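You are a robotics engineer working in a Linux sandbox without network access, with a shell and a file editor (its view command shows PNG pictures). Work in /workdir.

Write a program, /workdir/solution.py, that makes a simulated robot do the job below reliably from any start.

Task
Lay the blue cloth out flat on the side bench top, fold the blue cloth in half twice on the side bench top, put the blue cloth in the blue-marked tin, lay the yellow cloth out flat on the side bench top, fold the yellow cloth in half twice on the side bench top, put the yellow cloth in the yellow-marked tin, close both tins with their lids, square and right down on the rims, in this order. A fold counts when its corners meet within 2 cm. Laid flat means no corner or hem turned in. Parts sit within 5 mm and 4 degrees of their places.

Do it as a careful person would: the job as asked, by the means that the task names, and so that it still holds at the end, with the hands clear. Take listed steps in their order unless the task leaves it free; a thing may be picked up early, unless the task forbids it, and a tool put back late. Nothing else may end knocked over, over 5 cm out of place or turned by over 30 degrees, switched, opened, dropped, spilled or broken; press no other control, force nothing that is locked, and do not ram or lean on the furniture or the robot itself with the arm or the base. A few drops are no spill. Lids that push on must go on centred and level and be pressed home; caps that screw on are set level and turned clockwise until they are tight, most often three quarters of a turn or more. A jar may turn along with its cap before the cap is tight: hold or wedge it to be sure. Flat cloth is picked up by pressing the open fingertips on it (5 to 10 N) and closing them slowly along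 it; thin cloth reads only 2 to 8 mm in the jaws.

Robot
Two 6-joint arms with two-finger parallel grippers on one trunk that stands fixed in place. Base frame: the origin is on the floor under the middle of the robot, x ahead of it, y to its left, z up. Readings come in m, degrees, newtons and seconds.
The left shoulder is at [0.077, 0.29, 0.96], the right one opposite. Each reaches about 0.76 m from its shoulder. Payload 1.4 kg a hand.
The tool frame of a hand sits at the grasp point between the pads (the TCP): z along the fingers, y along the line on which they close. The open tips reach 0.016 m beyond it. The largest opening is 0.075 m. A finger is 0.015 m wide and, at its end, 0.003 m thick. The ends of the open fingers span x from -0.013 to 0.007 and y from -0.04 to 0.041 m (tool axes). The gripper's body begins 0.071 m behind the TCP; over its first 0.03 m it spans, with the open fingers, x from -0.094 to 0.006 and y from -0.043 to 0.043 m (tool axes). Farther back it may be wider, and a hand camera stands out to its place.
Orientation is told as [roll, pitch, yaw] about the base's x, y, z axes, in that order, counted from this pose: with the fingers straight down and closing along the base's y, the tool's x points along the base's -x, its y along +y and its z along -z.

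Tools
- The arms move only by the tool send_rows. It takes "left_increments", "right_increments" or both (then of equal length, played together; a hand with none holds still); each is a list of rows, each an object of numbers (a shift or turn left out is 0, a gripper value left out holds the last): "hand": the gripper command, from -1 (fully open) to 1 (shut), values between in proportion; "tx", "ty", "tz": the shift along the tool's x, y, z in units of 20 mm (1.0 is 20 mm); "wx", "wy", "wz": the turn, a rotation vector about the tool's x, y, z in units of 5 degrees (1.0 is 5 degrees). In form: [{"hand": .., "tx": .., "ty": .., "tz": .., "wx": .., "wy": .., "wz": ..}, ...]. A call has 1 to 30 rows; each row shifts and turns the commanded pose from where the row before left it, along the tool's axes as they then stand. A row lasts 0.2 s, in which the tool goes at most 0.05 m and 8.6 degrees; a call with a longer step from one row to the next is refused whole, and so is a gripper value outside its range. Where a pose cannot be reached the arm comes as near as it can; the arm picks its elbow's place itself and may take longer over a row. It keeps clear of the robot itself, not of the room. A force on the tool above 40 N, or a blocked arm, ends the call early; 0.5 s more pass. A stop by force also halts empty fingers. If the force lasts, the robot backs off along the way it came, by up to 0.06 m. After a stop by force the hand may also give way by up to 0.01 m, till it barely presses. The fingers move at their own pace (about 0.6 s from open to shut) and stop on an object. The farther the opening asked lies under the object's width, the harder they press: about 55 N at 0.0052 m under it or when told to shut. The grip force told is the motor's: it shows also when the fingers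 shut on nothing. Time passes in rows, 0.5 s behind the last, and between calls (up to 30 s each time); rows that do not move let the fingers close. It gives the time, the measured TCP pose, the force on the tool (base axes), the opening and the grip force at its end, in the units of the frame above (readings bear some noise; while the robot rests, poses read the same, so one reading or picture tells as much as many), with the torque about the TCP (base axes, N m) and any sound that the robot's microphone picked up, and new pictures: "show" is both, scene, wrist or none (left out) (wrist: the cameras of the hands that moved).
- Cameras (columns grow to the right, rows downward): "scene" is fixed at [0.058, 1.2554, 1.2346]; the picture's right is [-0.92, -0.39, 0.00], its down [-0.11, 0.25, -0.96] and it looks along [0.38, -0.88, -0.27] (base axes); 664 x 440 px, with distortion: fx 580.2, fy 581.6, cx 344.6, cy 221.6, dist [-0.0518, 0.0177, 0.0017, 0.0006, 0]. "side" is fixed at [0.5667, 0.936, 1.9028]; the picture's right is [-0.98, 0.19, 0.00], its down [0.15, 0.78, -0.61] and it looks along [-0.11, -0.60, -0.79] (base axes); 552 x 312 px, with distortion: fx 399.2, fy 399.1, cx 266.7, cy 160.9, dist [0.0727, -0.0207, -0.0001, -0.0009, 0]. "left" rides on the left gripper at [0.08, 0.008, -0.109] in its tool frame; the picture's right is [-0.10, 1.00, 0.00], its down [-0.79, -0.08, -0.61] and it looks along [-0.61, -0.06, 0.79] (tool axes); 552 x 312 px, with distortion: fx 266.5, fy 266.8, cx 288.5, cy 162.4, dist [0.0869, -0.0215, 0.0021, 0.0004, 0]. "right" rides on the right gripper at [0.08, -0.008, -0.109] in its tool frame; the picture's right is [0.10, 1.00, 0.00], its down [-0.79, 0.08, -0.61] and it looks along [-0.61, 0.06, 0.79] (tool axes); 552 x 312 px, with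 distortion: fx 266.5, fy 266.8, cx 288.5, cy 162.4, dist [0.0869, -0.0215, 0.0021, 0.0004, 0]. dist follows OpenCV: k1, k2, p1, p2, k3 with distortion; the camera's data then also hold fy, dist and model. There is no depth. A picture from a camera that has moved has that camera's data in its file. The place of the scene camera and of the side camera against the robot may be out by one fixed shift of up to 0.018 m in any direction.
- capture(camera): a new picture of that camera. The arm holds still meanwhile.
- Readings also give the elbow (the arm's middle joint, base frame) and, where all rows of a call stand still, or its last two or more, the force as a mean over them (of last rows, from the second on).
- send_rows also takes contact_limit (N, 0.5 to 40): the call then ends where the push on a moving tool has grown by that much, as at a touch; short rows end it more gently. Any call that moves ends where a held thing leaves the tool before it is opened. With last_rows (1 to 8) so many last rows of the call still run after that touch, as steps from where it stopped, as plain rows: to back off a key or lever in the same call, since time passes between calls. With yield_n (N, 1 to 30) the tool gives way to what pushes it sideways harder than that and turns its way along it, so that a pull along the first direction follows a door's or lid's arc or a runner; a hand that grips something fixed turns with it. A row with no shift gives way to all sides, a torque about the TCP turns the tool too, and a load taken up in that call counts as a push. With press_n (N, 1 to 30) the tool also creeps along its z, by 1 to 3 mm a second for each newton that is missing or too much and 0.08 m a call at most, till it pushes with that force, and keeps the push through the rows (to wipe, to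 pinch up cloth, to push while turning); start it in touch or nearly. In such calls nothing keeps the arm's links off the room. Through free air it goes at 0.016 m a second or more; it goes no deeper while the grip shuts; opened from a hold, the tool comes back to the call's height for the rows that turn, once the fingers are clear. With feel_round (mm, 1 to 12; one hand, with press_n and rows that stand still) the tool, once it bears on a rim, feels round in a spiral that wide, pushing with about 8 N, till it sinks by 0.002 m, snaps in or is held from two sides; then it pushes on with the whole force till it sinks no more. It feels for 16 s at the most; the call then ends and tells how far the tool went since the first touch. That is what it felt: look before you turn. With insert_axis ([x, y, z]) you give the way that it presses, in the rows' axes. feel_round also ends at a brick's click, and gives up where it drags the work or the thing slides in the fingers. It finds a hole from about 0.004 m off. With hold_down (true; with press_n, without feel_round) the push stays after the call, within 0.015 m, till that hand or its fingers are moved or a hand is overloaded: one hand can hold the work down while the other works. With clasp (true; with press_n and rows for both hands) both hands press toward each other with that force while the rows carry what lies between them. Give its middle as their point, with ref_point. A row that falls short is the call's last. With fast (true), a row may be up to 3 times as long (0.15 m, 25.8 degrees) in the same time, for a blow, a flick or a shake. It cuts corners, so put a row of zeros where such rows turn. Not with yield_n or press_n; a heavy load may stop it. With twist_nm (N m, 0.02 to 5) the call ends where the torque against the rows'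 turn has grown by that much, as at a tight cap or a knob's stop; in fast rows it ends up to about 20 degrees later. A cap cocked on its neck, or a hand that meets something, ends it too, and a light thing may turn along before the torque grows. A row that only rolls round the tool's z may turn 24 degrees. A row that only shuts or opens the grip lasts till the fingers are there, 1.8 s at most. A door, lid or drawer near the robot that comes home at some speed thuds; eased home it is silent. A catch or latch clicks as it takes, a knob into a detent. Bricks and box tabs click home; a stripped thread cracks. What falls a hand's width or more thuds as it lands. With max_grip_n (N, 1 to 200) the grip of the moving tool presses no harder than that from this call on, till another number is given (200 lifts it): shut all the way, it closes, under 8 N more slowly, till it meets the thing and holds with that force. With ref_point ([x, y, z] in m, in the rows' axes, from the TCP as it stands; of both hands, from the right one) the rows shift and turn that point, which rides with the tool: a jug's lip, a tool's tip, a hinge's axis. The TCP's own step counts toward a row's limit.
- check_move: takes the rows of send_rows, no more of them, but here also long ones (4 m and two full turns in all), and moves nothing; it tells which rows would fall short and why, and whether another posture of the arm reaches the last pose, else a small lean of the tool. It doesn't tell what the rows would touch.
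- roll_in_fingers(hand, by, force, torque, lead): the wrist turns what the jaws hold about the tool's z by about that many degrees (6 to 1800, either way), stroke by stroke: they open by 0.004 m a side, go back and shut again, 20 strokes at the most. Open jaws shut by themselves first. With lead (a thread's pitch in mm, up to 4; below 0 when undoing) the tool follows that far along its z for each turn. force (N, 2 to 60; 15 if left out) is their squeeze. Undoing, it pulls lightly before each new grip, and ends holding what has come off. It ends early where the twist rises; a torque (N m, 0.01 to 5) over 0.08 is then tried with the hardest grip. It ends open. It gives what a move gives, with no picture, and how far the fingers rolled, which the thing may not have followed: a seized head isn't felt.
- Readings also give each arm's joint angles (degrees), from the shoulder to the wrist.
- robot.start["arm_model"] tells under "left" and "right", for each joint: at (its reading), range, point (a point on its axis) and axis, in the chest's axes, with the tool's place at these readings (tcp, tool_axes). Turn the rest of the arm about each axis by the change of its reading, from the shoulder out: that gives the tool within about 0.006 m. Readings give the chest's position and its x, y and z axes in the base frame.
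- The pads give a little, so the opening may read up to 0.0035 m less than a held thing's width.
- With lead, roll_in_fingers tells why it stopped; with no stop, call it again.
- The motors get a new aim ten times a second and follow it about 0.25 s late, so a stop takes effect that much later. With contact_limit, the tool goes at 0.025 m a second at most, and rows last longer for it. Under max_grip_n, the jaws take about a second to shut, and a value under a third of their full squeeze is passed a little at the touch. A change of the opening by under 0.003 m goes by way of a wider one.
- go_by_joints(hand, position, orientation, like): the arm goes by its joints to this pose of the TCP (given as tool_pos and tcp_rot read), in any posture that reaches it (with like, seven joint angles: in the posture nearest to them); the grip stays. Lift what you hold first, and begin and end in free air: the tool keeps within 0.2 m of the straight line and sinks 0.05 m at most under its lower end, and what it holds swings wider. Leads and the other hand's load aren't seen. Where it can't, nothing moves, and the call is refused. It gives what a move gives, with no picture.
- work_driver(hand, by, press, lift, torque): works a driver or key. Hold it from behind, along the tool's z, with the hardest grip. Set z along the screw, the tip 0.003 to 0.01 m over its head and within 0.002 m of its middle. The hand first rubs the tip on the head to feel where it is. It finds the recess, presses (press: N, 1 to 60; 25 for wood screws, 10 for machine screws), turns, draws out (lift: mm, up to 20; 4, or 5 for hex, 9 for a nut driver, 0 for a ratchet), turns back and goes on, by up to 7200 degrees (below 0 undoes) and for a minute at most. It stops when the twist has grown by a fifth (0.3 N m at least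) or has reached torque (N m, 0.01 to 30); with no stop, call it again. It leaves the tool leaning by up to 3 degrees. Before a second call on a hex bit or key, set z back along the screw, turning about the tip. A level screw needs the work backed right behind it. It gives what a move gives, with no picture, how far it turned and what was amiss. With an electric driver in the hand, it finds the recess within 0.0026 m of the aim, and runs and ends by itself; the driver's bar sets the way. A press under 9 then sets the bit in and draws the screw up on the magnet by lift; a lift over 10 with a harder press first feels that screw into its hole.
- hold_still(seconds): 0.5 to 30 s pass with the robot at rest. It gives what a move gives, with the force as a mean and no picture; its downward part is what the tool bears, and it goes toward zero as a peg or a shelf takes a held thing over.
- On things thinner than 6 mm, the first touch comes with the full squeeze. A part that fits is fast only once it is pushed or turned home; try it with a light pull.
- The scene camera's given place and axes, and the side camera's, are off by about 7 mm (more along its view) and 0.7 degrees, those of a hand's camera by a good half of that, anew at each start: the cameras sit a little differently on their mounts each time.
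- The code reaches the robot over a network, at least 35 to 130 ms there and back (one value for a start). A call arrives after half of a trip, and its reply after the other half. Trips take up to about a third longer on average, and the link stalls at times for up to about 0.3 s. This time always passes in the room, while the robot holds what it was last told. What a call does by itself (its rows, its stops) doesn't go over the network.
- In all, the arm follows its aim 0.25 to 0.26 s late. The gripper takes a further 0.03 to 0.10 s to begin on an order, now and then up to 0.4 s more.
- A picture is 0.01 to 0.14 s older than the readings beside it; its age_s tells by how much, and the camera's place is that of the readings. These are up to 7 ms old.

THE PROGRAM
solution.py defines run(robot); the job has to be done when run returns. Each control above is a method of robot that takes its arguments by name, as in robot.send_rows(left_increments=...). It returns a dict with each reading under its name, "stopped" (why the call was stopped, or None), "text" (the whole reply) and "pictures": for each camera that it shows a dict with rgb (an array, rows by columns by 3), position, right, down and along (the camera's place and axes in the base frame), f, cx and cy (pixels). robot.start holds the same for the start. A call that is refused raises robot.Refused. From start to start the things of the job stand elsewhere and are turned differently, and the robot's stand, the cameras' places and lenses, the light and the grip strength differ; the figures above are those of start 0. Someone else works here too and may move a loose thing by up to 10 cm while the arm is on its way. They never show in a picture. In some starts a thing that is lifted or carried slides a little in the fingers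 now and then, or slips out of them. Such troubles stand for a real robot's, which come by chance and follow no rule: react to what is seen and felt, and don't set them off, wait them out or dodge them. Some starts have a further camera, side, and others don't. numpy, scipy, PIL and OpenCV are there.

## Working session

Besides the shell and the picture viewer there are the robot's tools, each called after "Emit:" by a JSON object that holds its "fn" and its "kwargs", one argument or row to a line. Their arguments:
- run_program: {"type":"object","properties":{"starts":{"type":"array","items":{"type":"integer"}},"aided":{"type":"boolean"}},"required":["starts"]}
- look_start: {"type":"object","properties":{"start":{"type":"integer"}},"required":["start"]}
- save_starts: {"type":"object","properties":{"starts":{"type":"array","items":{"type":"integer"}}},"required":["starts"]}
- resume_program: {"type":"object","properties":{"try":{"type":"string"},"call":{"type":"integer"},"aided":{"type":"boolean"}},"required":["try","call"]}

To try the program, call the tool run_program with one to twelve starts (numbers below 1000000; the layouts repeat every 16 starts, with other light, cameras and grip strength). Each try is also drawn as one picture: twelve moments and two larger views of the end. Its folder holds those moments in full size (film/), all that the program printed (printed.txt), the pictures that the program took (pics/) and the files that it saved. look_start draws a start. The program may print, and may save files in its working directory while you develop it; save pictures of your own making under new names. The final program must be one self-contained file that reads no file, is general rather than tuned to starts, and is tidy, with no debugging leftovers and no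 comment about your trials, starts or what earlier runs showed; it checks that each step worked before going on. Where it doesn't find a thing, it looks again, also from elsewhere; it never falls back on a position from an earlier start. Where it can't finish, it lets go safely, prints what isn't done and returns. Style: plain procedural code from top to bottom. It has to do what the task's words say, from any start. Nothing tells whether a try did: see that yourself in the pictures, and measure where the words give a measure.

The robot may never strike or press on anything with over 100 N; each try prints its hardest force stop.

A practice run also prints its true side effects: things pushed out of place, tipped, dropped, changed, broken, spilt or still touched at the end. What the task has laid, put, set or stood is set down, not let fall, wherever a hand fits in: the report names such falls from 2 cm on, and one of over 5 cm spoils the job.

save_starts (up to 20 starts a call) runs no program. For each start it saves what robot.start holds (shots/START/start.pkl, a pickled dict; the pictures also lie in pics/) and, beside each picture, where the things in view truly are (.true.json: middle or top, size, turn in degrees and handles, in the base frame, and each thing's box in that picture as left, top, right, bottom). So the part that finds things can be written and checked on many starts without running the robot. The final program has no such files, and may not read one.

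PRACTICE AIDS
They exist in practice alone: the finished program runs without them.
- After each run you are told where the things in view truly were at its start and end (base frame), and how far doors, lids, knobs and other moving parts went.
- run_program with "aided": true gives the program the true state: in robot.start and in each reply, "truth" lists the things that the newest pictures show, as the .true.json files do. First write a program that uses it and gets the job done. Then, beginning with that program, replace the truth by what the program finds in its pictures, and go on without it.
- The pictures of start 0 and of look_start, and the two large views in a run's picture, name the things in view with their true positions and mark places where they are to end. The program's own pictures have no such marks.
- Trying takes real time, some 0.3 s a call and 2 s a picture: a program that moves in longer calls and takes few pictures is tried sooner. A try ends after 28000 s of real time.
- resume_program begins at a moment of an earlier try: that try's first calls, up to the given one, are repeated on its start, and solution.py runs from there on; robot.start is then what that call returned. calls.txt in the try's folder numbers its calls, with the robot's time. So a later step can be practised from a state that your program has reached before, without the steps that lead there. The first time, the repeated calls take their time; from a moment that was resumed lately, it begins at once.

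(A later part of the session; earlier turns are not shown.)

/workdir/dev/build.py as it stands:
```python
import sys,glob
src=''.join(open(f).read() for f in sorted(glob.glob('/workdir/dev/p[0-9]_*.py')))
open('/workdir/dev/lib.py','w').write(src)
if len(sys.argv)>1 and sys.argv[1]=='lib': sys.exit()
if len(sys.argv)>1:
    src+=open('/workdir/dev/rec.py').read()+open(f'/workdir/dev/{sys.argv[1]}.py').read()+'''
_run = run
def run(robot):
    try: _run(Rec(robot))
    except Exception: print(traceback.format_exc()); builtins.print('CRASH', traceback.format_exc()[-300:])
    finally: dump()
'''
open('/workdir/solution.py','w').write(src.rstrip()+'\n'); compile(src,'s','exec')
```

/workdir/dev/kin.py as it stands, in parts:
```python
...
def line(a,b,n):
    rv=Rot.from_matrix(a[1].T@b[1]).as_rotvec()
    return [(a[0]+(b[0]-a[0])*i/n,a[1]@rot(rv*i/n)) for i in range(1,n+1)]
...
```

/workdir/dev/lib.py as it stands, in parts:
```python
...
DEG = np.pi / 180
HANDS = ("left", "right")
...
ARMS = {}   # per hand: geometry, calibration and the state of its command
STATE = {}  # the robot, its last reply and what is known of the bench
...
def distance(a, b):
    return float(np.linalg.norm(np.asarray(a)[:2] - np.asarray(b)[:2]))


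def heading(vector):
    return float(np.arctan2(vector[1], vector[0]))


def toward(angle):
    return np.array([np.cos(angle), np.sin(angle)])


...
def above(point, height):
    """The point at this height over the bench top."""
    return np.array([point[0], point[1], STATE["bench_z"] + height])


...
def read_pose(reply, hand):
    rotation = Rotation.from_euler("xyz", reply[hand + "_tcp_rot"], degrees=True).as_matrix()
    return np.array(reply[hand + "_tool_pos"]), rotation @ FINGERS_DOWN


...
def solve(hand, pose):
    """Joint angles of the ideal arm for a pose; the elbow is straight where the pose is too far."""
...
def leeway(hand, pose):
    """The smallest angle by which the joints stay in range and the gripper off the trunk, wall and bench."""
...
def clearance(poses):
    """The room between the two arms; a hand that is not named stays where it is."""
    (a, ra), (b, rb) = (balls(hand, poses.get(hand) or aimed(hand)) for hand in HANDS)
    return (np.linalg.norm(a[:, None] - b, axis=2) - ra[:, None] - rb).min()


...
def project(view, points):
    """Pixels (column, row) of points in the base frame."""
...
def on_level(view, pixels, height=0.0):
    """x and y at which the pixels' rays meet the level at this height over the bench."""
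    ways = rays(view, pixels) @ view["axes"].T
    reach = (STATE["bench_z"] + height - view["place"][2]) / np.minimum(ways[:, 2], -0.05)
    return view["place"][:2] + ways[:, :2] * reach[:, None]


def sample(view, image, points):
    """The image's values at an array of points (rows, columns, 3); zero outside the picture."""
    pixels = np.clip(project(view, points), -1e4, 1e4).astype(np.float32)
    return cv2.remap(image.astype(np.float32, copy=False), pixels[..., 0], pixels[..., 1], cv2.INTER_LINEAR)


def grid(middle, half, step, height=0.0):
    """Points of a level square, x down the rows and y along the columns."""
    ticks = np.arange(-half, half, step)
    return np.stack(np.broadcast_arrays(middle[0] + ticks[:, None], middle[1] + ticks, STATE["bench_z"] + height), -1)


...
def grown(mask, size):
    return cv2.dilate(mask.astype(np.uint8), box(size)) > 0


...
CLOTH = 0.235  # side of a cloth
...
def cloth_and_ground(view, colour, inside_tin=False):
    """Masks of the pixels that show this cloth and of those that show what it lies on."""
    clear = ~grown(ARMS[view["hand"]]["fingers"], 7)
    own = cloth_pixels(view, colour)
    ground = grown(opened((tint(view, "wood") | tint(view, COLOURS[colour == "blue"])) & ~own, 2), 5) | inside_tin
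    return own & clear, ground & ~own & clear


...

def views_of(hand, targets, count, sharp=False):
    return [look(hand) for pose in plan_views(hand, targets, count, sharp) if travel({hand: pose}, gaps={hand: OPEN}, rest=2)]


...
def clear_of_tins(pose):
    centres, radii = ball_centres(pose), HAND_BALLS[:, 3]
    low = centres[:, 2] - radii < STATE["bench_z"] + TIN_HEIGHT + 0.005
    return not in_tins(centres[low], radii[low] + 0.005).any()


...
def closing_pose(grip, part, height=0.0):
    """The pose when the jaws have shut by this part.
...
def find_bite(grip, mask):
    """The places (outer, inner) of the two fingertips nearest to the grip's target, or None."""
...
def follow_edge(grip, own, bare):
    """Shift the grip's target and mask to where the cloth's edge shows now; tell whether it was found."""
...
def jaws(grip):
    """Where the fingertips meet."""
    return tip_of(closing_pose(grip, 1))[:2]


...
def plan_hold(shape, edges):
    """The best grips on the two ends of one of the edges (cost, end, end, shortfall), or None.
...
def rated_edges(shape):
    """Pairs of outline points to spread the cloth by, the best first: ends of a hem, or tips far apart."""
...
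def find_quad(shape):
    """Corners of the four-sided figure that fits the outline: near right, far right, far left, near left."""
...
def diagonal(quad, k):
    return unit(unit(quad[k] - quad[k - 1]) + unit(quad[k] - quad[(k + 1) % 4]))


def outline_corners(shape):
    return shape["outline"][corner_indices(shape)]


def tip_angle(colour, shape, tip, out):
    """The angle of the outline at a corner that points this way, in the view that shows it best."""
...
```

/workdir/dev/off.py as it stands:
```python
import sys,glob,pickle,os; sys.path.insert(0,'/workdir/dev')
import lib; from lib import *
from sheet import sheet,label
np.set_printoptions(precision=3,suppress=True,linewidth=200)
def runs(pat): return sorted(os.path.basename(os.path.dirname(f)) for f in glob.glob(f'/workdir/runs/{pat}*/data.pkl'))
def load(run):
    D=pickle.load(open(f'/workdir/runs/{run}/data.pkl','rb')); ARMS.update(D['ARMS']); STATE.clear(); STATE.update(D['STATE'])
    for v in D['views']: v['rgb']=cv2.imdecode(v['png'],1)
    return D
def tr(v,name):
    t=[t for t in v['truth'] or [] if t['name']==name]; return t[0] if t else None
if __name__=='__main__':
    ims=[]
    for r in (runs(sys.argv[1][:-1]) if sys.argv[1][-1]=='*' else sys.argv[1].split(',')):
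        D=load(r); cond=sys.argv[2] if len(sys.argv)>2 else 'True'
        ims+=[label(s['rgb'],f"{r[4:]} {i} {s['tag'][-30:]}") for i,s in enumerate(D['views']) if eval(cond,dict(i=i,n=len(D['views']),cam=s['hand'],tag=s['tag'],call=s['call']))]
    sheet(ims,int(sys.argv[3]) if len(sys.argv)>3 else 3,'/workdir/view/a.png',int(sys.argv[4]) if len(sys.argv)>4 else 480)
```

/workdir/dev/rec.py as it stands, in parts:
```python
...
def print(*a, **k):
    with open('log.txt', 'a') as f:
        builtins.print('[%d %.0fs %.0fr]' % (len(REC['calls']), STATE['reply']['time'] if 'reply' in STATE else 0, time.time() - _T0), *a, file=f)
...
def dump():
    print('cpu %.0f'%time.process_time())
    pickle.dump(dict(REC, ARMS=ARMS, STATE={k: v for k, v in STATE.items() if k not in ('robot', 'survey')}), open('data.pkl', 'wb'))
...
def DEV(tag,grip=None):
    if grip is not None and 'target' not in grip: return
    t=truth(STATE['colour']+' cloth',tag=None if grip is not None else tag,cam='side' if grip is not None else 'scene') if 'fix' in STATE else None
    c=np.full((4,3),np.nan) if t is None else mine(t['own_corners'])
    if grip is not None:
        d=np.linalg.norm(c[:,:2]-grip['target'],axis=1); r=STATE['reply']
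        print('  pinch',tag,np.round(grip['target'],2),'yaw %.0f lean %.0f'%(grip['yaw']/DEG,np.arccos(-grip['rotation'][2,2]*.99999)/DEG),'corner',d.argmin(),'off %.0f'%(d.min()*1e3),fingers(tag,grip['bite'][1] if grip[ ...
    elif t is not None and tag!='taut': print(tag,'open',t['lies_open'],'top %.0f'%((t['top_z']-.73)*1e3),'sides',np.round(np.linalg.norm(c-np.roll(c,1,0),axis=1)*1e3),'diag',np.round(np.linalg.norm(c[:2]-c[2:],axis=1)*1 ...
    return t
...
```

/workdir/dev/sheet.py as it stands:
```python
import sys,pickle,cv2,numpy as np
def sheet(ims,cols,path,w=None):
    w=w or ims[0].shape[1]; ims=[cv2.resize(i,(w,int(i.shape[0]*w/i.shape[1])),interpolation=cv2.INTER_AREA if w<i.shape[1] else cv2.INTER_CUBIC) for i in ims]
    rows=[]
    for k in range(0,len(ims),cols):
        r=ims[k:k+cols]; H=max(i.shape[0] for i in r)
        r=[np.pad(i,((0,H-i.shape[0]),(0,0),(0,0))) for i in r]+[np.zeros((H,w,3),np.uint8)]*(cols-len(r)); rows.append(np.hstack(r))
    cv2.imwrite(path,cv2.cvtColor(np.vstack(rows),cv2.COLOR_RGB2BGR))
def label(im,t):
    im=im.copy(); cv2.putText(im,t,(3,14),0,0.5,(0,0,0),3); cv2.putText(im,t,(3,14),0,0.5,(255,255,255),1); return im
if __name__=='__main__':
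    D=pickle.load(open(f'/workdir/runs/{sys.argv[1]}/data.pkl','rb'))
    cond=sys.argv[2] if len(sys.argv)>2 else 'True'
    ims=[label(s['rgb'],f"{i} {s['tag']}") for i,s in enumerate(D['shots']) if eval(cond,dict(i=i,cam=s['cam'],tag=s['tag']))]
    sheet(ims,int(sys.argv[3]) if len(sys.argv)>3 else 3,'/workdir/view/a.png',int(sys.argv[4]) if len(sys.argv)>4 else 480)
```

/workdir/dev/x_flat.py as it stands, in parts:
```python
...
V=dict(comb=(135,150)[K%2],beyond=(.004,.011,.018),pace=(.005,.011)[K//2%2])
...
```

```bash
cd /workdir/dev; python3 build.py lib; cat > t_a.py <<'E'
from off import *
import re,copy
for r in sys.argv[1:]:
    D=load(r); L=open(f'/workdir/runs/{r}/log.txt').read().splitlines(); mk=None; done=set()
    for l in L:
        if 'MARK round' in l: mk=int(l.split()[-1])
        if "isn't" in l and mk not in done:
            done.add(mk); n=int(l[1:].split()[0]); M=pickle.load(open(f'/workdir/runs/{r}/mark_{mk}.pkl','rb')); ARMS.update(M['ARMS']); STATE.update(M['STATE']); s=STATE['shape']
            if s['area']>.8*CLOTH**2: continue
            p=plan_hold(s,rated_edges(s)[:8]); v=[v for v in D['views'] if v['call']==n][0]; h=v['hand']; g=p['grips'][h]; t0=g['target'].copy()
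            STATE['reply']=[c['out'] for c in D['calls'][:n] if 'left_tool_pos' in c['out']][-1]
            for a in HANDS: ARMS[a]['joints']=solve(a,read_pose(STATE['reply'],a))
            level=np.dstack([g["points"], np.full(g["mask"].shape, STATE["bench_z"] + 0.001)]); lib.print=lambda *a:0
            b0=np.mean(g['bite'],0); follow_edge(g,*(sample(v,m,level)>.5 for m in cloth_and_ground(v,STATE['colour']))); b=find_bite(g,g['mask'])
            if b is None: print(r[9:],n,h,'no bite',np.round((g['target']-t0)*1e3)); continue
            P=[closing_pose(dict(g,bite=b),0,z) for z in (0,.03)]
            print(r[9:],n,h,'first',p['first'],np.round(b0,2),'span %.0f'%(distance(*[jaws(x) for x in p['grips'].values()])*1e3),'tshift',np.round((g['target']-t0)*1e3),'bshift',np.round((np.mean(b,0)-b0)*1e3),'lee %.1f'%(min(leeway(h,q) for q in P)/DEG),'clear %.0f'%(min(clearance({h:q}) for q in P)*1e3),clear_of_tins(P[0]))
E
python3 t_a.py 079_start14 079_start36 079_start19 079_start21; python3 ortho.py '079:14,21' True 9 150
```

```text
14 91 right first left [0.34 0.26] span 148 tshift [ 8. 11.] bshift [11. 14.] lee -6.7 clear 35 True
14 122 right first left [0.34 0.26] span 122 tshift [-4. 22.] bshift [ 4. 30.] lee -17.9 clear 60 True
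14 165 right first left [0.34 0.26] span 168 tshift [ 7. 20.] bshift [16. 24.] lee -14.1 clear 62 True
14 194 right first left [0.32 0.27] span 113 tshift [10. 24.] bshift [ 4. 31.] lee -20.5 clear 43 True
14 241 right first left [0.31 0.27] span 113 tshift [ 5. 21.] bshift [ 5. 19.] lee -8.2 clear 65 True
14 286 right no bite [26. 32.]
14 324 right first left [0.33 0.27] span 165 tshift [ 4. 18.] bshift [11. 22.] lee -14.6 clear 74 True
14 354 right first left [0.31 0.28] span 109 tshift [ 7. 29.] bshift [ 1. 31.] lee -17.7 clear 42 True
14 395 right first left [0.32 0.27] span 167 tshift [ 4. 24.] bshift [11. 30.] lee -20.6 clear 39 True
14 452 right first left [0.44 0.13] span 198 tshift [-2. 13.] bshift [-2. 14.] lee -3.3 clear 63 True
14 546 right first left [0.37 0.03] span 175 tshift [ 8. 25.] bshift [ 9. 24.] lee -5.5 clear 66 True
36 101 right first left [0.26 0.19] span 149 tshift [-7. 13.] bshift [-7. 15.] lee -2.0 clear 58 True
19 447 right no bite [-1. 35.]
19 520 right first left [0.42 0.1 ] span 144 tshift [ 0. 19.] bshift [-2. 20.] lee -5.9 clear 78 True
19 564 right first left [0.45 0.1 ] span 154 tshift [ 6. 14.] bshift [ 7. 13.] lee -7.4 clear 76 True
19 610 right first left [0.41 0.13] span 109 tshift [10.  6.] bshift [12.  6.] lee -5.1 clear 68 True
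21 491 right first left [ 0.5  -0.06] span 136 tshift [22. 17.] bshift [21. 18.] lee -13.4 clear 58 True
```

View /workdir/view/a.png

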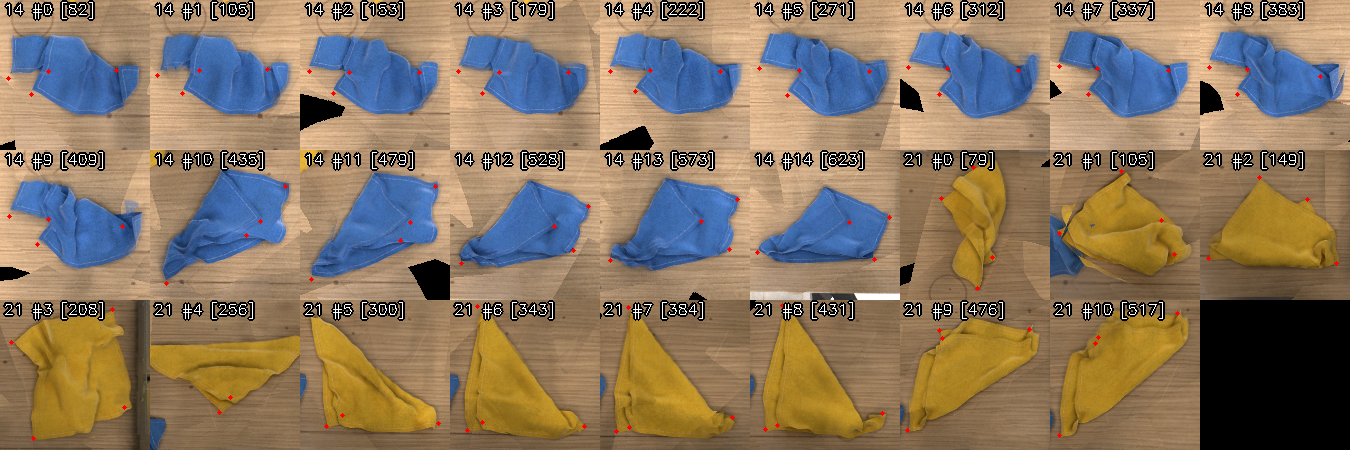

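```bash
cd /workdir/dev; cat > t_b.py <<'E'
import re,glob,sys
for f in sorted(sum([glob.glob('/workdir/runs/%s*/log.txt'%p) for p in sys.argv[1:]],[])):
    out=[];cur=''
    for l in open(f):
        if m:=re.search(r'state open (\S+)',l):
            if cur and a<.85 and ('g' in cur) and ('laid' in cur or 'c' not in cur): out.append(cur.replace('laid','')+'>'+m[1][1:])
            a=float(m[1]); cur=m[1][1:]
        elif m:=re.search(r'plan: way (\S+) cost (\S+)',l): cur+=' c%.0f'%float(m[2])
        elif m:=re.search(r'pinch (\w).*corner (\d) off (\S+) gap (\S+)',l): cur+=' %s@%sg%s'%(m[2],m[3],m[4])
        elif m:=re.search(r'taut at 0.(\S+)',l): cur+=' t'+m[1]
        elif l.endswith('laid\n'): cur+='laid'
    print(f[14:-8].replace('_start','.'),' | '.join(out))
E
python3 t_b.py 079; python3 big.py 2>&1 | tail -1; sed -n 1,30p big.py
```

```text
079.13 .31 c7 2@79g2.0 3@25g2.0 t065>.66 | .66 c3 3@15g2.0 0@29g1.6 t165>.96 | .52 1@40g3.1>.27 | .27 3@52g6.2>.39 | .39 3@15g2.0>.49 | .49 c10 3@26g2.0 1@18g2.0 t270>.66 | .66 c2 2@24g0.0 2@21g2.0 1@21g2.0 t166>.96
079.14 .33 3@90g2.2>.38 | .39 c9 3@15g6.3 0@10g3.6 t155>.39 | .37 c11 3@21g2.5 0@3g1.6 t144>.42
079.16 .3 1@51g6.0>.38 | .38 c12 0@39g2.2 2@32g0.0 2@34g2.3 t193>.49 | .49 c6 1@9g1.6 2@32g2.0 t151>.91 | .52 3@38g2.2>.26 | .26 3@42g2.2>.26 | .26 3@4g1.8>.42 | .42 c4 3@9g2.4 2@4g7.4 t154>.61 | .61 c2 3@18g1.8 0@17g1.8 t173>.95
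079.18 .31 3@16g8.2>.57 | .57 c6 0@3g2.7 1@43g2.0 t150>.75 | .75 c4 0@12g5.9 1@35g2.0 t147>.76 | .76 c5 2@19g1.6 1@28g42.1 1@37g2.0 t141>.94 | .5 2@41g2.3>.27 | .27 3@42g8.2>.42 | .42 c6 2@83g2.0 3@14g2.0 t091>.55
079.19 .39 0@44g3.7>.32 | .32 c11 0@25g1.8 2@30g0.0 2@39g2.0 t215>.47 | .47 c6 0@40g1.8 1@18g2.0 t133>.75 | .75 c1 3@16g2.0 2@21g1.5 t176>.94 | .49 1@42g6.5>.28 | .28 2@40g5.0>.37 | .32 3@10g2.0>.31
079.2 .42 c2 3@26g2.1 2@16g1.8 t182>.89 | .5 1@33g3.4>.27 | .27 3@50g2.9>.31 | .31 0@19g1.8>.37
079.21 .3 3@14g2.6>.41 | .41 c11 3@17g3.0 1@32g2.2 t165>.47 | .47 c7 2@20g0.0 2@13g1.9 3@25g2.2 t104>.72 | .72 c10 0@15g1.9 2@11g2.2 t272>.47 | .47 c2 3@14g1.9 2@25g1.9 t136>.45 | .45 c5 3@24g2.6 2@21g1.9 t145>.45 | .45 c4 3@19g2.2 2@37g3.3 t134>.46 | .46 c6 3@24g2.2 2@65g2.6 t129>.47 | .47 c5 3@22g2.2 0@24g2.2 t127>.51
079.36 .31 2@16g2.2>.26 | .29 c12 3@22g2.2 2@11g2.2 t163>.76 | .76 c5 3@18g2.4 2@24g2.2 t189>.9 | .8 c3 3@8g1.9 2@21g1.6 t178>.94
079.39 .3 c12 3@20g1.9 2@44g1.9 t158>.77 | .77 c4 3@20g1.9 2@37g2.3 t193>.93 | .52 1@40g1.5>.35 | .35 c6 3@10g2.3 0@23g1.9 t102>.41 | .41 c3 1@35g2.7 0@21g1.5 t131>.46 | .46 c5 3@46g1.9 0@17g1.5 t131>.87
079.4 .3 c12 0@8g0.0 3@3g6.6 2@41g2.2 t174>.65 | .65 c3 3@15g1.8 0@24g1.8 t167>.92 | .51 0@30g2.4>.29 | .29 3@44g2.6>.23
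079.53 
079.7 .3 c8 3@19g1.8 2@58g1.8 t106>.62 | .62 c8 3@26g2.0 2@70g1.3 t110>.76 | .76 c6 3@22g2.0 2@22g1.8 t141>.94 | .49 0@47g2.9>.26 | .26 3@44g2.7>.37 | .37 3@19g1.8>.4 | .4 c11 3@25g1.7 1@15g2.0 t236>.58
IndexError: list index out of range
from off import *
# big.py RUN cond cols px [w h]: wide crops round the fingertips
ims=[]
for r in sum([runs(p) for p in sys.argv[1].split(',')],[]):
    D=load(r)
    for i,v in enumerate(D['views']):
        if v['hand'] in HANDS and eval(sys.argv[2],dict(r=r,i=i,tag=v['tag'],cam=v['hand'],call=v['call'],col=v.get('colour'))):
            c,w=project(v,tip_of(v['tool'])).astype(int); a,b=(int(x) for x in sys.argv[5:7]) if len(sys.argv)>5 else (160,70)
            im=v['rgb'][max(w-b-20,0):w+b-20,c-a:c+a].astype(float); im*=200/np.percentile(im.max(2),90)
            ims.append(label(cv2.resize(np.clip(im,0,255).astype(np.uint8),(640,640*b//a),interpolation=cv2.INTER_CUBIC),r[:4]+r[9:]+' %d '%v['call']+v['tag'][-20:]))
sheet(ims,int(sys.argv[3]),'/workdir/view/a.png',int(sys.argv[4]))
```

```bash
cd /workdir/dev; cat > st.py <<'E'
# st.py RUNS : per fold sequence: flat, fold1, fold2, in tin (best single view, ortho)
from off import *
ims=[]
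def best(V,c,half,z):
    P=grid(c,half,half/150,z)
    v=max(V,key=lambda v:sample(v,~ARMS[v['hand']]['fingers'],P[::8,::8]).mean()**6*(v['place'][2]-.73)/np.linalg.norm(v['place']-above(c,0))**3)
    im=sample(v,v['rgb'],P); im=np.clip(im*200/np.percentile(im.max(2),90),0,255).astype(np.uint8); return im,P,v
for r in sum([runs(p) if len(p)<4 else [p.replace(':','_start')] for p in sys.argv[1].split(',')],[]):
    D=load(r); V=D['views']
    if 'fix' not in STATE: continue
    R,t=STATE['fix']
    for i,v in enumerate(V):
        if v['tag'] in ('fold1','drawn','stowed'):
            n=v['colour']+' cloth'; W=[]
            for w in V[i+1:]:
                if w['hand'] in HANDS and 'views_of' in w['tag']: W.append(w)
                elif W: break
            if not W: continue
            T=[tr(w,n) for w in W if tr(w,n)]
            if not T: continue
            c=np.array(T[0]['own_corners']); c[:,:2]=c[:,:2]@R.T+t; c[:,2]+=STATE['bench_z']-.73
            mid=c[:,:2].mean(0)+([.05,0] if v['tag']=='fold1' else [.045,-.045])
            im,P,w=best(W,mid,.14 if v['tag']=='fold1' else .08,.005)
            for k,q in enumerate(c):
                p=(on_level(w,project(w,q),.005)[0]-P[0,0,:2])/(P[1,0,0]-P[0,0,0]); cv2.circle(im,(int(p[1]),int(p[0])),2,(255,0,0),-1)
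            if v['tag']=='fold1':
                while len(ims)%3: ims.append(im*0)
            ims.append(label(im,r[9:]+' '+v['tag']))
sheet(ims,6,'/workdir/view/a.png',int(sys.argv[2]))
E
python3 st.py 079 260
```

```text
(no output)
```

View /workdir/view/a.png

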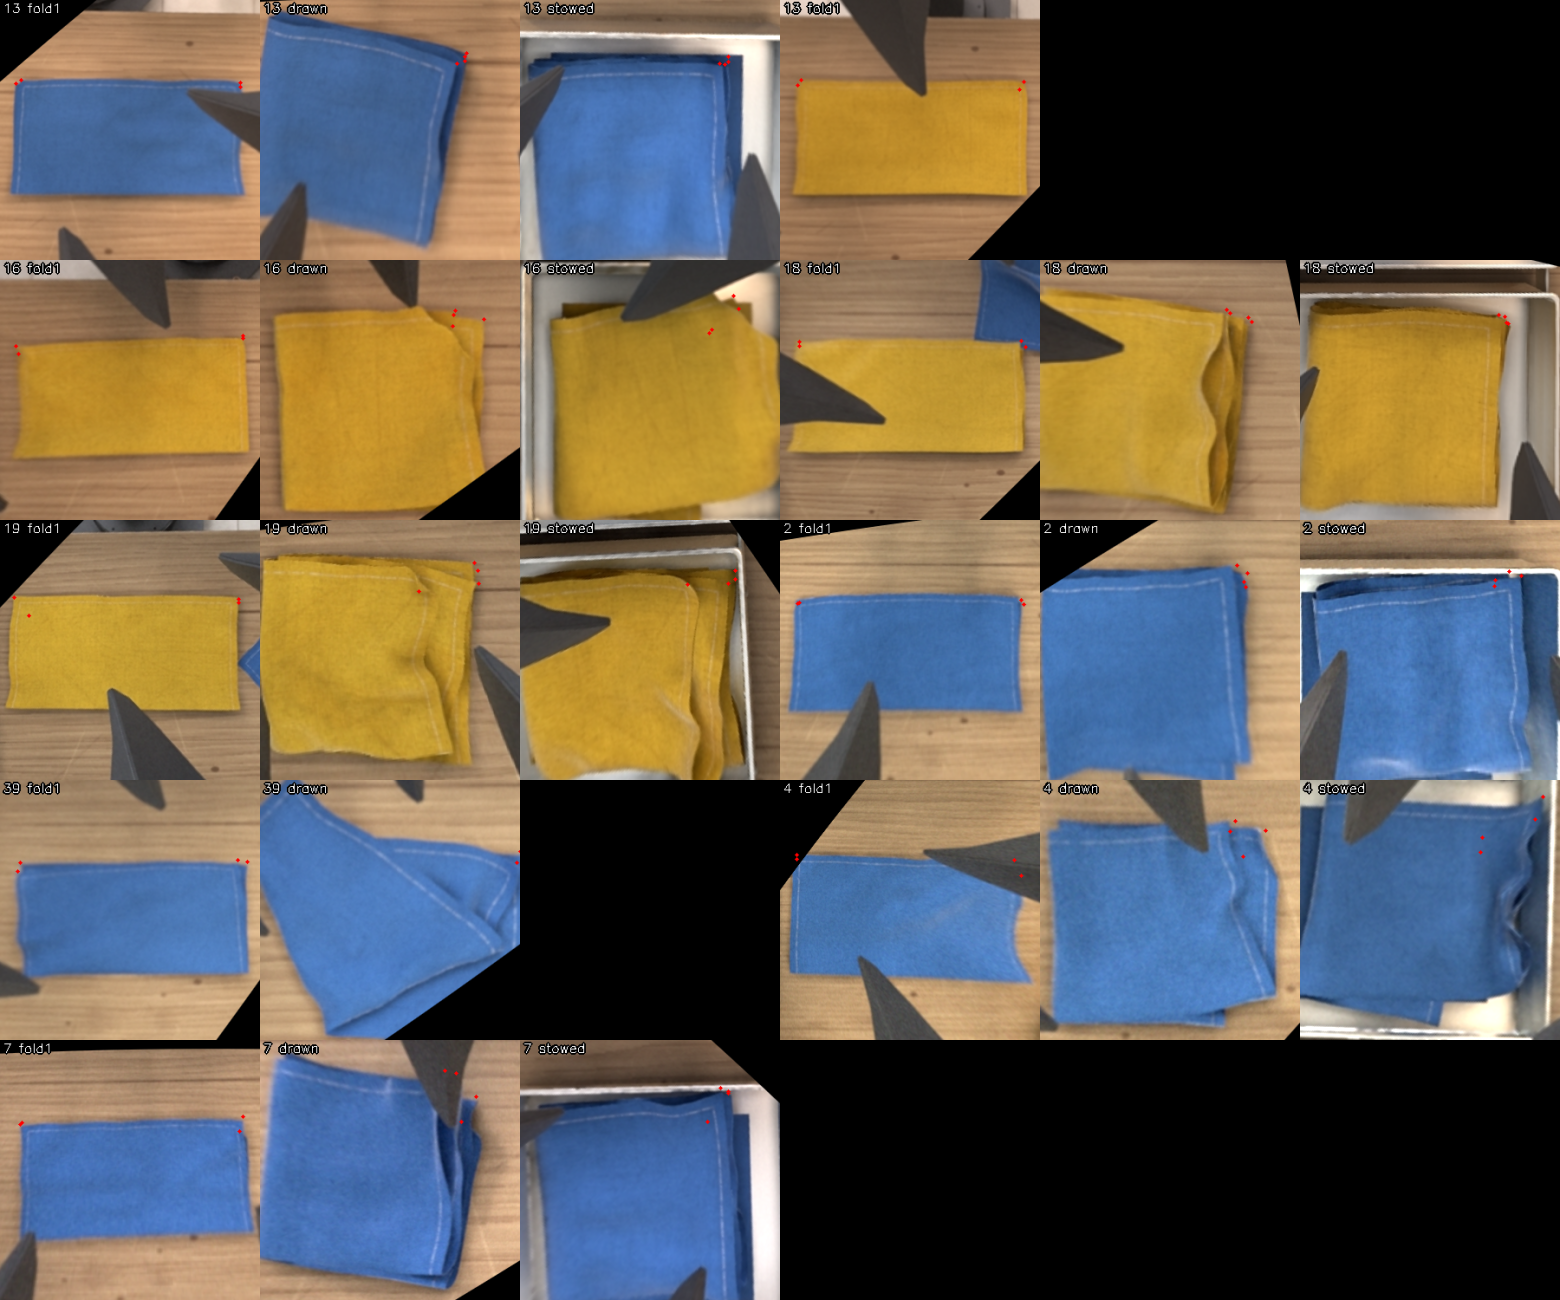

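```bash
cd /workdir/dev; cat > t_c.py <<'E'
from off import *
rows=[]
for r in runs('079')+runs('067'):
    D=pickle.load(open(f'/workdir/runs/{r}/data.pkl','rb'))
    for f in sorted(glob.glob(f'/workdir/runs/{r}/mark_*.pkl'),key=lambda f:int(f.split('_')[-1][:-4])):
        M=pickle.load(open(f,'rb')); ARMS.update(M['ARMS']); STATE.update(M['STATE']); s=M['STATE'].get('shape')
        if s is None or s['area']<.96*CLOTH**2: continue
        col=STATE['colour']; T=[t for v in s['views'] if (t:=tr(v,col+' cloth'))]
        if not T: continue
        R,t=STATE['fix']; c=np.array(T[-1]['own_corners']); c[:,:2]=c[:,:2]@R.T+t
        q=find_quad(s); oc=outline_corners(s); idx=[np.linalg.norm(c[:,:2]-p,axis=1).argmin() for p in q]
        c[:,:2]+=s['middle']-(np.array(T[-1].get('middle',T[-1].get('centre'))[:2])@R.T+t)
        for k in range(4):
            out=diagonal(q,k); ims=[]
            a=np.arange(-.045,.02,.0005); P=np.dstack([q[k]+(a[:,None,None]*toward(heading(out)+np.pi/4)+a[None,:,None]*toward(heading(out)-np.pi/4)),np.full((130,130),STATE['bench_z']+.002)])
            def merit(view):
                way = view["place"] - above(q[k], 0)
                return sample(view, ~grown(ARMS[view["hand"]]["fingers"], 9), P[::6,::6]).mean() ** 8 * way[2] / (way @ way) ** 2
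            W=sorted(s['views'],key=merit)[::-1]; W=[w for w in W if merit(w)>.2*merit(W[0])]
            ang=[tip_angle(col,dict(s,views=[w]),oc[k],out)/DEG for w in W]
            im=sample(W[0],W[0]['rgb'],P); im=np.clip(im*200/np.percentile(im.max(2),90),0,255).astype(np.uint8)
            rows.append(dict(r=r[1:3]+'.'+r[9:],n=M['n'],own=idx[k],inn=(q[k]-c[idx[k],:2])@out*1e3,z=(c[idx[k],2]-.73)*1e3,ang=ang,gap=(q[k]-oc[k])@out*1e3,im=im))
pickle.dump(rows,open('/tmp/corners.pkl','wb'))
E
time python3 t_c.py; cat plot.py | head -12; python3 - <<'E'
import pickle,numpy as np,cv2
rows=pickle.load(open('/tmp/corners.pkl','rb')); print(len(rows))
im=np.full((420,1260,3),255,np.uint8)
for j,(f,lo,hi) in enumerate(((lambda r:r['ang'][0],80,180),(lambda r:np.mean(r['ang']),80,180),(lambda r:r['gap'],-5,20))):
    for t in range(6): cv2.line(im,(j*420+t*80,0),(j*420+t*80,400),(220,220,220)); cv2.putText(im,'%d'%(lo+(hi-lo)*t/5),(j*420+t*80,415),0,.35,(0,0,0))
    for t in range(5): cv2.line(im,(0,350-t*80),(1260,350-t*80),(220,220,220))
    for r in rows: cv2.circle(im,(int(j*420+np.clip((f(r)-lo)/(hi-lo),0,1)*400),int(350-r['inn']*8)),3,(0,0,255) if r['z']>6 else (0,160,0) if r['z']>2.5 else (200,0,0),-1 if r['own']%2 else 1)
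cv2.imwrite('/workdir/view/a.png',im)
E
```

```text
import numpy as np, cv2
def scatter(x,y,name,c=None,S=340):
    im=np.full((S,S,3),255,np.uint8); x=np.array(x,float); y=np.array(y,float); lo=np.array([x.min(),y.min()]); hi=np.array([x.max(),y.max()]); m=lambda p:(int(30+(p[0]-lo[0])/(hi[0]-lo[0])*(S-40)),int(S-20-(p[1]-lo[1])/(hi[1]-lo[1])*(S-40)))
    for k in (0,1):
        st=min(s for s in (.01,.02,.05,.1,.2,.5,1,2,5,10,20,50,100) if (hi[k]-lo[k])/s<9)
        for t in np.arange(np.ceil(lo[k]/st)*st,hi[k],st):
            a,b=lo.copy(),hi.copy(); a[k]=b[k]=t; cv2.line(im,m(a),m(b),(220,220,220)); p=m(a); cv2.putText(im,'%g'%round(t,2),(p[0]-28*k-6*(1-k),p[1]+14*(1-k)),0,.35,(0,0,0))
    for i,p in enumerate(zip(x,y)): cv2.circle(im,m(p),2,(0,0,255) if c is not None and c[i] else (200,0,0),-1)
    cv2.putText(im,name,(40,14),0,.5,(0,0,0)); return im
def show(ims): cv2.imwrite('/workdir/view/a.png',np.hstack(ims))
280
real	0m13.540s
user	0m10.407s
sys	0m1.690s
```

View /workdir/view/a.png

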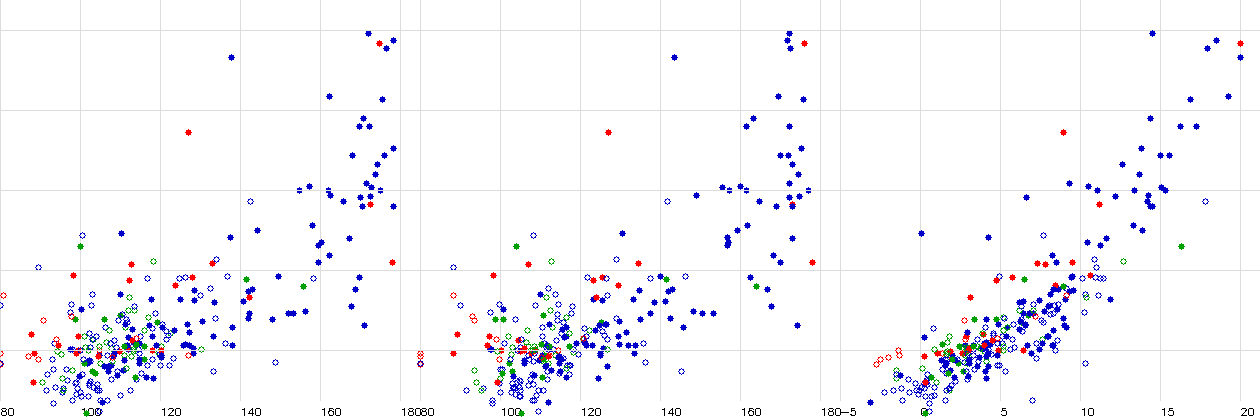

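```bash
cd /workdir/dev; python3 - <<'E'
import pickle,numpy as np,cv2
from sheet import *
rows=pickle.load(open('/tmp/corners.pkl','rb'))
R=sorted([r for r in rows if r['ang'][0]>126 and r['r'][:2]=='79' and r['inn']<24],key=lambda r:r['ang'][0])
ims=[]
for r in R:
    im=r['im'].copy(); cv2.putText(im,'%s/%d c%d'%(r['r'][3:],r['n'],r['own']),(2,124),0,.4,(0,0,0)); ims.append(label(im,'%.0f in%.0f z%.0f'%(r['ang'][0],r['inn'],r['z'])))
sheet(ims,10,'/workdir/view/a.png',130)
E
```

```text
(no output)
```

View /workdir/view/a.png

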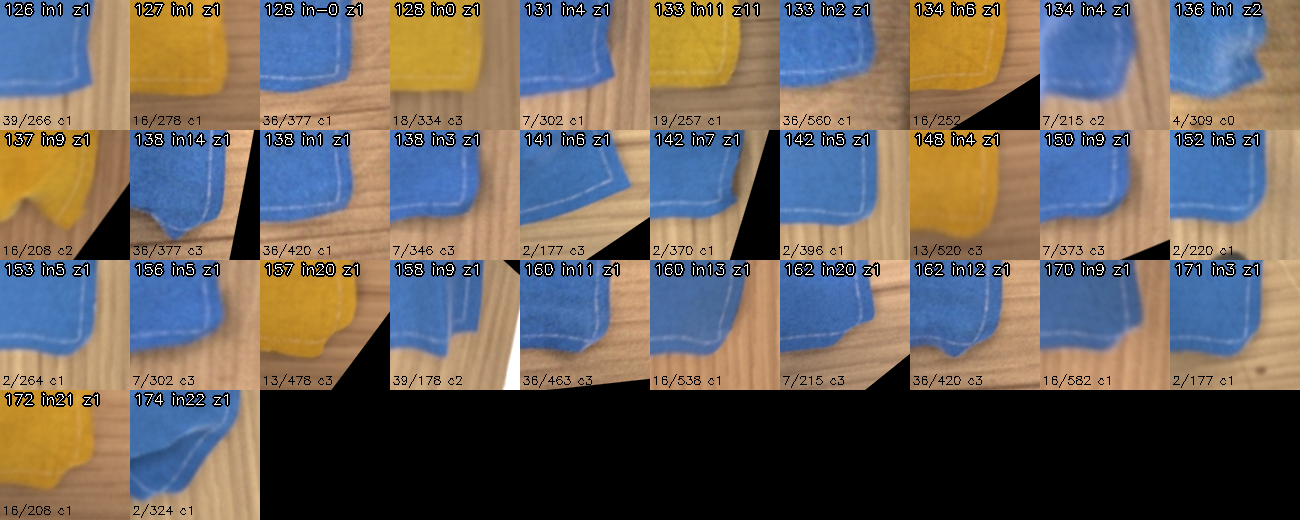

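```bash
cd /workdir/dev; for s in 4 7 13 16 18 2 19 39; do echo "= $s"; grep -E "\] (peeled|off|fold2|drawn|in|stowed) [ap]" ../runs/079_start$s/log.txt | sed 's/^\[[^]]*\] //; s/ top [0-9]* [0-9.]*//' | cut -c1-120; done; python3 big.py 079_start39,079_start16,079_start4,079_start13,079_start19 "tag.endswith('scoop')" 4 360 150 90
```

```text
= 4
peeled pairs 20 [358,207,2]+[-18,-9,-1] 19 [360,45,97]+[-15,12,-3] [368,45,76]2.4
off all 26 at [346,207] [[-6,-9,17],[-1,14,16],[-5,-7,1],[12,1,1]]
fold2 all 29 at [346,208] [[-8,-5,12],[2,12,21],[-6,-8,1],[12,0,1]] [365,199,48]0.0
drawn all 29 at [345,107] [[-8,-5,11],[1,12,21],[-5,-8,1],[11,0,1]] [399,13,-1]0.0
peeled all 90 at [348,76] [[-12,-24,61],[4,-20,79],[-5,19,1],[13,24,1]] [392,54,65]2.4
in all 39 at [252,-121] [[-15,10,25],[4,12,36],[1,-11,5],[10,-10,5]] [290,-115,13]2.4
off all 40 at [248,-117] [[-16,11,12],[-2,17,26],[4,-14,5],[13,-13,5]]
stowed all 44 at [253,-94] [[-9,14,33],[0,12,26],[0,-13,5],[9,-14,5]] [259,-121,45]0.0
= 7
peeled pairs 15 [337,171,11]+[-13,4,-7] 10 [345,33,89]+[-8,-3,-5] [368,32,75]2.9
off all 30 at [327,179] [[-7,-8,21],[-2,-8,29],[-2,11,6],[11,5,11]]
fold2 all 28 at [325,185] [[-10,-10,12],[-3,3,25],[-3,7,2],[16,-1,5]] [345,183,46]0.0
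drawn all 29 at [333,82] [[-12,-9,11],[-2,2,25],[-2,7,2],[15,-1,5]] [400,-4,1]0.0
peeled all 54 at [332,-5] [[6,-19,91],[5,-16,88],[-12,14,75],[2,21,55]] [366,2,56]2.7
in all 47 at [284,-194] [[-2,-11,52],[-2,-11,50],[-2,17,14],[6,4,15]] [321,-192,11]2.7
off all 30 at [273,-182] [[-8,-4,29],[-4,0,34],[1,7,5],[12,-3,13]]
stowed all 27 at [271,-172] [[-7,0,15],[-5,5,17],[-2,3,5],[15,-9,6]] [302,-161,45]0.0
= 13
peeled pairs 4 [343,164,1]+[-4,-1,1] 7 [342,6,79]+[-3,-3,5] [368,8,77]3.1
off all 23 at [344,167] [[-1,-10,18],[-2,-2,16],[0,6,1],[2,5,1]]
fold2 all 15 at [344,171] [[0,-4,14],[-1,0,13],[0,3,1],[2,2,1]] [358,161,46]0.0
drawn all 15 at [346,67] [[0,-5,14],[-1,-1,13],[0,3,1],[2,2,1]] [399,-31,2]0.0
peeled all 50 at [341,-17] [[-4,-17,92],[-1,-15,93],[-4,8,79],[9,24,66]] [377,-22,60]2.7
in all 41 at [340,-296] [[-1,-15,44],[-1,-10,43],[-3,7,32],[5,18,20]] [380,-298,12]2.7
off all 22 at [334,-275] [[-2,-5,24],[-1,-3,23],[0,5,5],[3,4,5]]
stowed all 18 at [334,-274] [[-2,-5,20],[-1,-2,19],[0,3,5],[3,3,5]] [358,-263,47]0.0
peeled pairs 8 [339,167,1]+[7,-3,0] 8 [336,7,80]+[8,-2,2] [363,6,73]2.0
off all 34 at [345,171] [[-4,-2,13],[-5,-16,19],[7,7,1],[1,12,1]]
fold2 all 30 at [345,173] [[-3,-1,7],[-6,-14,14],[7,4,1],[1,11,1]] [358,159,45]0.0
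drawn all 30 at [348,70] [[-3,-1,7],[-6,-14,14],[8,4,1],[2,11,1]] [397,-30,3]0.0
= 16
peeled pairs 2 [334,159,1]+[-2,-1,0] 27 [349,-1,82]+[1,26,7] [372,2,78]2.1
off all 30 at [342,157] [[-8,2,1],[-10,2,1],[19,8,6],[0,-12,15]]
fold2 all 22 at [335,166] [[-3,-4,1],[-5,-3,1],[1,14,1],[6,-7,4]] [351,157,46]0.0
drawn all 22 at [340,63] [[-2,-4,1],[-5,-4,1],[1,14,1],[6,-7,5]] [396,-25,2]0.0
peeled all 79 at [340,28] [[0,17,1],[-2,15,1],[-2,-10,59],[4,-21,70]] [385,-6,61]2.1
in all 27 at [537,-178] [[5,-6,4],[7,-9,5],[-10,11,14],[-2,3,22]] [572,-187,15]2.1
off all 27 at [534,-177] [[7,-8,5],[9,-10,5],[-10,9,5],[-6,10,12]]
stowed all 27 at [533,-178] [[8,-6,4],[10,-8,5],[-13,6,5],[-5,8,7]] [548,-158,48]0.0
= 18
peeled pairs 7 [333,148,5]+[6,3,1] 5 [335,-4,80]+[5,0,2] [363,-6,73]2.3
off all 26 at [339,149] [[-3,7,6],[2,-8,26],[0,-8,21],[1,9,6]]
fold2 all 16 at [336,154] [[-1,2,4],[0,0,19],[-2,-6,13],[2,4,4]] [355,149,45]0.0
drawn all 17 at [339,47] [[0,3,3],[0,-1,19],[-2,-6,12],[3,4,3]] [393,-45,1]0.0
peeled all 43 at [337,-18] [[2,8,66],[1,6,79],[-8,-23,89],[6,9,64]] [379,-35,61]3.9
in all 43 at [476,-175] [[1,8,25],[0,5,38],[-6,-23,49],[5,9,23]] [519,-187,17]3.9
off all 22 at [471,-157] [[2,4,10],[-3,-4,24],[-4,-5,24],[5,5,7]]
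stowed all 13 at [468,-154] [[3,2,7],[-3,-1,14],[-4,-4,13],[4,3,6]] [486,-155,46]0.0
= 2
peeled pairs 9 [342,188,1]+[-6,-4,5] 7 [334,19,77]+[4,4,4] [368,29,79]3.1
off all 24 at [336,185] [[-6,-7,17],[-4,-3,15],[3,4,4],[6,7,1]]
fold2 all 18 at [335,187] [[-7,-5,8],[-3,0,11],[4,1,3],[7,4,1]] [351,180,45]0.0
drawn all 19 at [337,81] [[-8,-5,8],[-3,0,11],[3,2,3],[7,4,1]] [396,-10,1]0.0
peeled all 18 at [346,-7] [[-3,-3,97],[-5,-5,95],[3,2,87],[5,6,84]] [388,2,61]2.6
in all 19 at [290,-182] [[-2,-3,50],[-6,-5,47],[4,4,38],[5,4,34]] [333,-187,12]2.6
off all 16 at [279,-160] [[-4,3,15],[-6,0,14],[2,-1,5],[7,-1,5]]
stowed all 18 at [277,-151] [[-3,8,13],[-5,1,12],[2,-5,5],[6,-5,4]] [309,-160,44]0.0
= 19
peeled pairs 7 [341,164,1]+[-5,-3,4] 30 [365,-1,78]+[-6,2,29] [367,-3,77]2.0
off all 42 at [345,155] [[-4,10,1],[9,-28,14],[4,9,7],[-9,8,1]]
fold2 all 42 at [344,155] [[-4,10,1],[8,-28,13],[4,10,6],[-8,8,1]] [361,152,47]0.0
drawn all 42 at [344,55] [[-3,10,1],[8,-28,13],[4,10,6],[-8,8,1]] [395,-33,0]0.0
peeled all 38 at [344,-9] [[-2,6,50],[3,-24,60],[2,5,65],[-3,13,64]] [380,-19,57]4.0
in all 41 at [537,-174] [[-2,8,12],[6,-26,20],[2,6,24],[-5,13,22]] [572,-179,15]4.0
off all 44 at [526,-150] [[-2,11,5],[6,-28,23],[1,5,14],[-5,11,5]]
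stowed all 29 at [523,-142] [[1,8,5],[-1,-19,18],[3,4,7],[-4,7,5]] [539,-146,46]0.0
= 39
peeled pairs 15 [336,186,2]+[-7,-13,0] 107 [332,-53,1]+[15,80,70] [364,27,70]1.5
off pairs 11 [338,190,3]+[-7,-8,0] 132 [287,40,1]+[56,118,17]
fold2 pairs 10 [337,190,2]+[-6,-8,1] 144 [287,40,1]+[54,133,16] [357,176,47]0.0
drawn pairs 11 [344,91,2]+[-7,-8,1] 149 [285,-61,1]+[61,135,16] [397,-5,0]0.0
```

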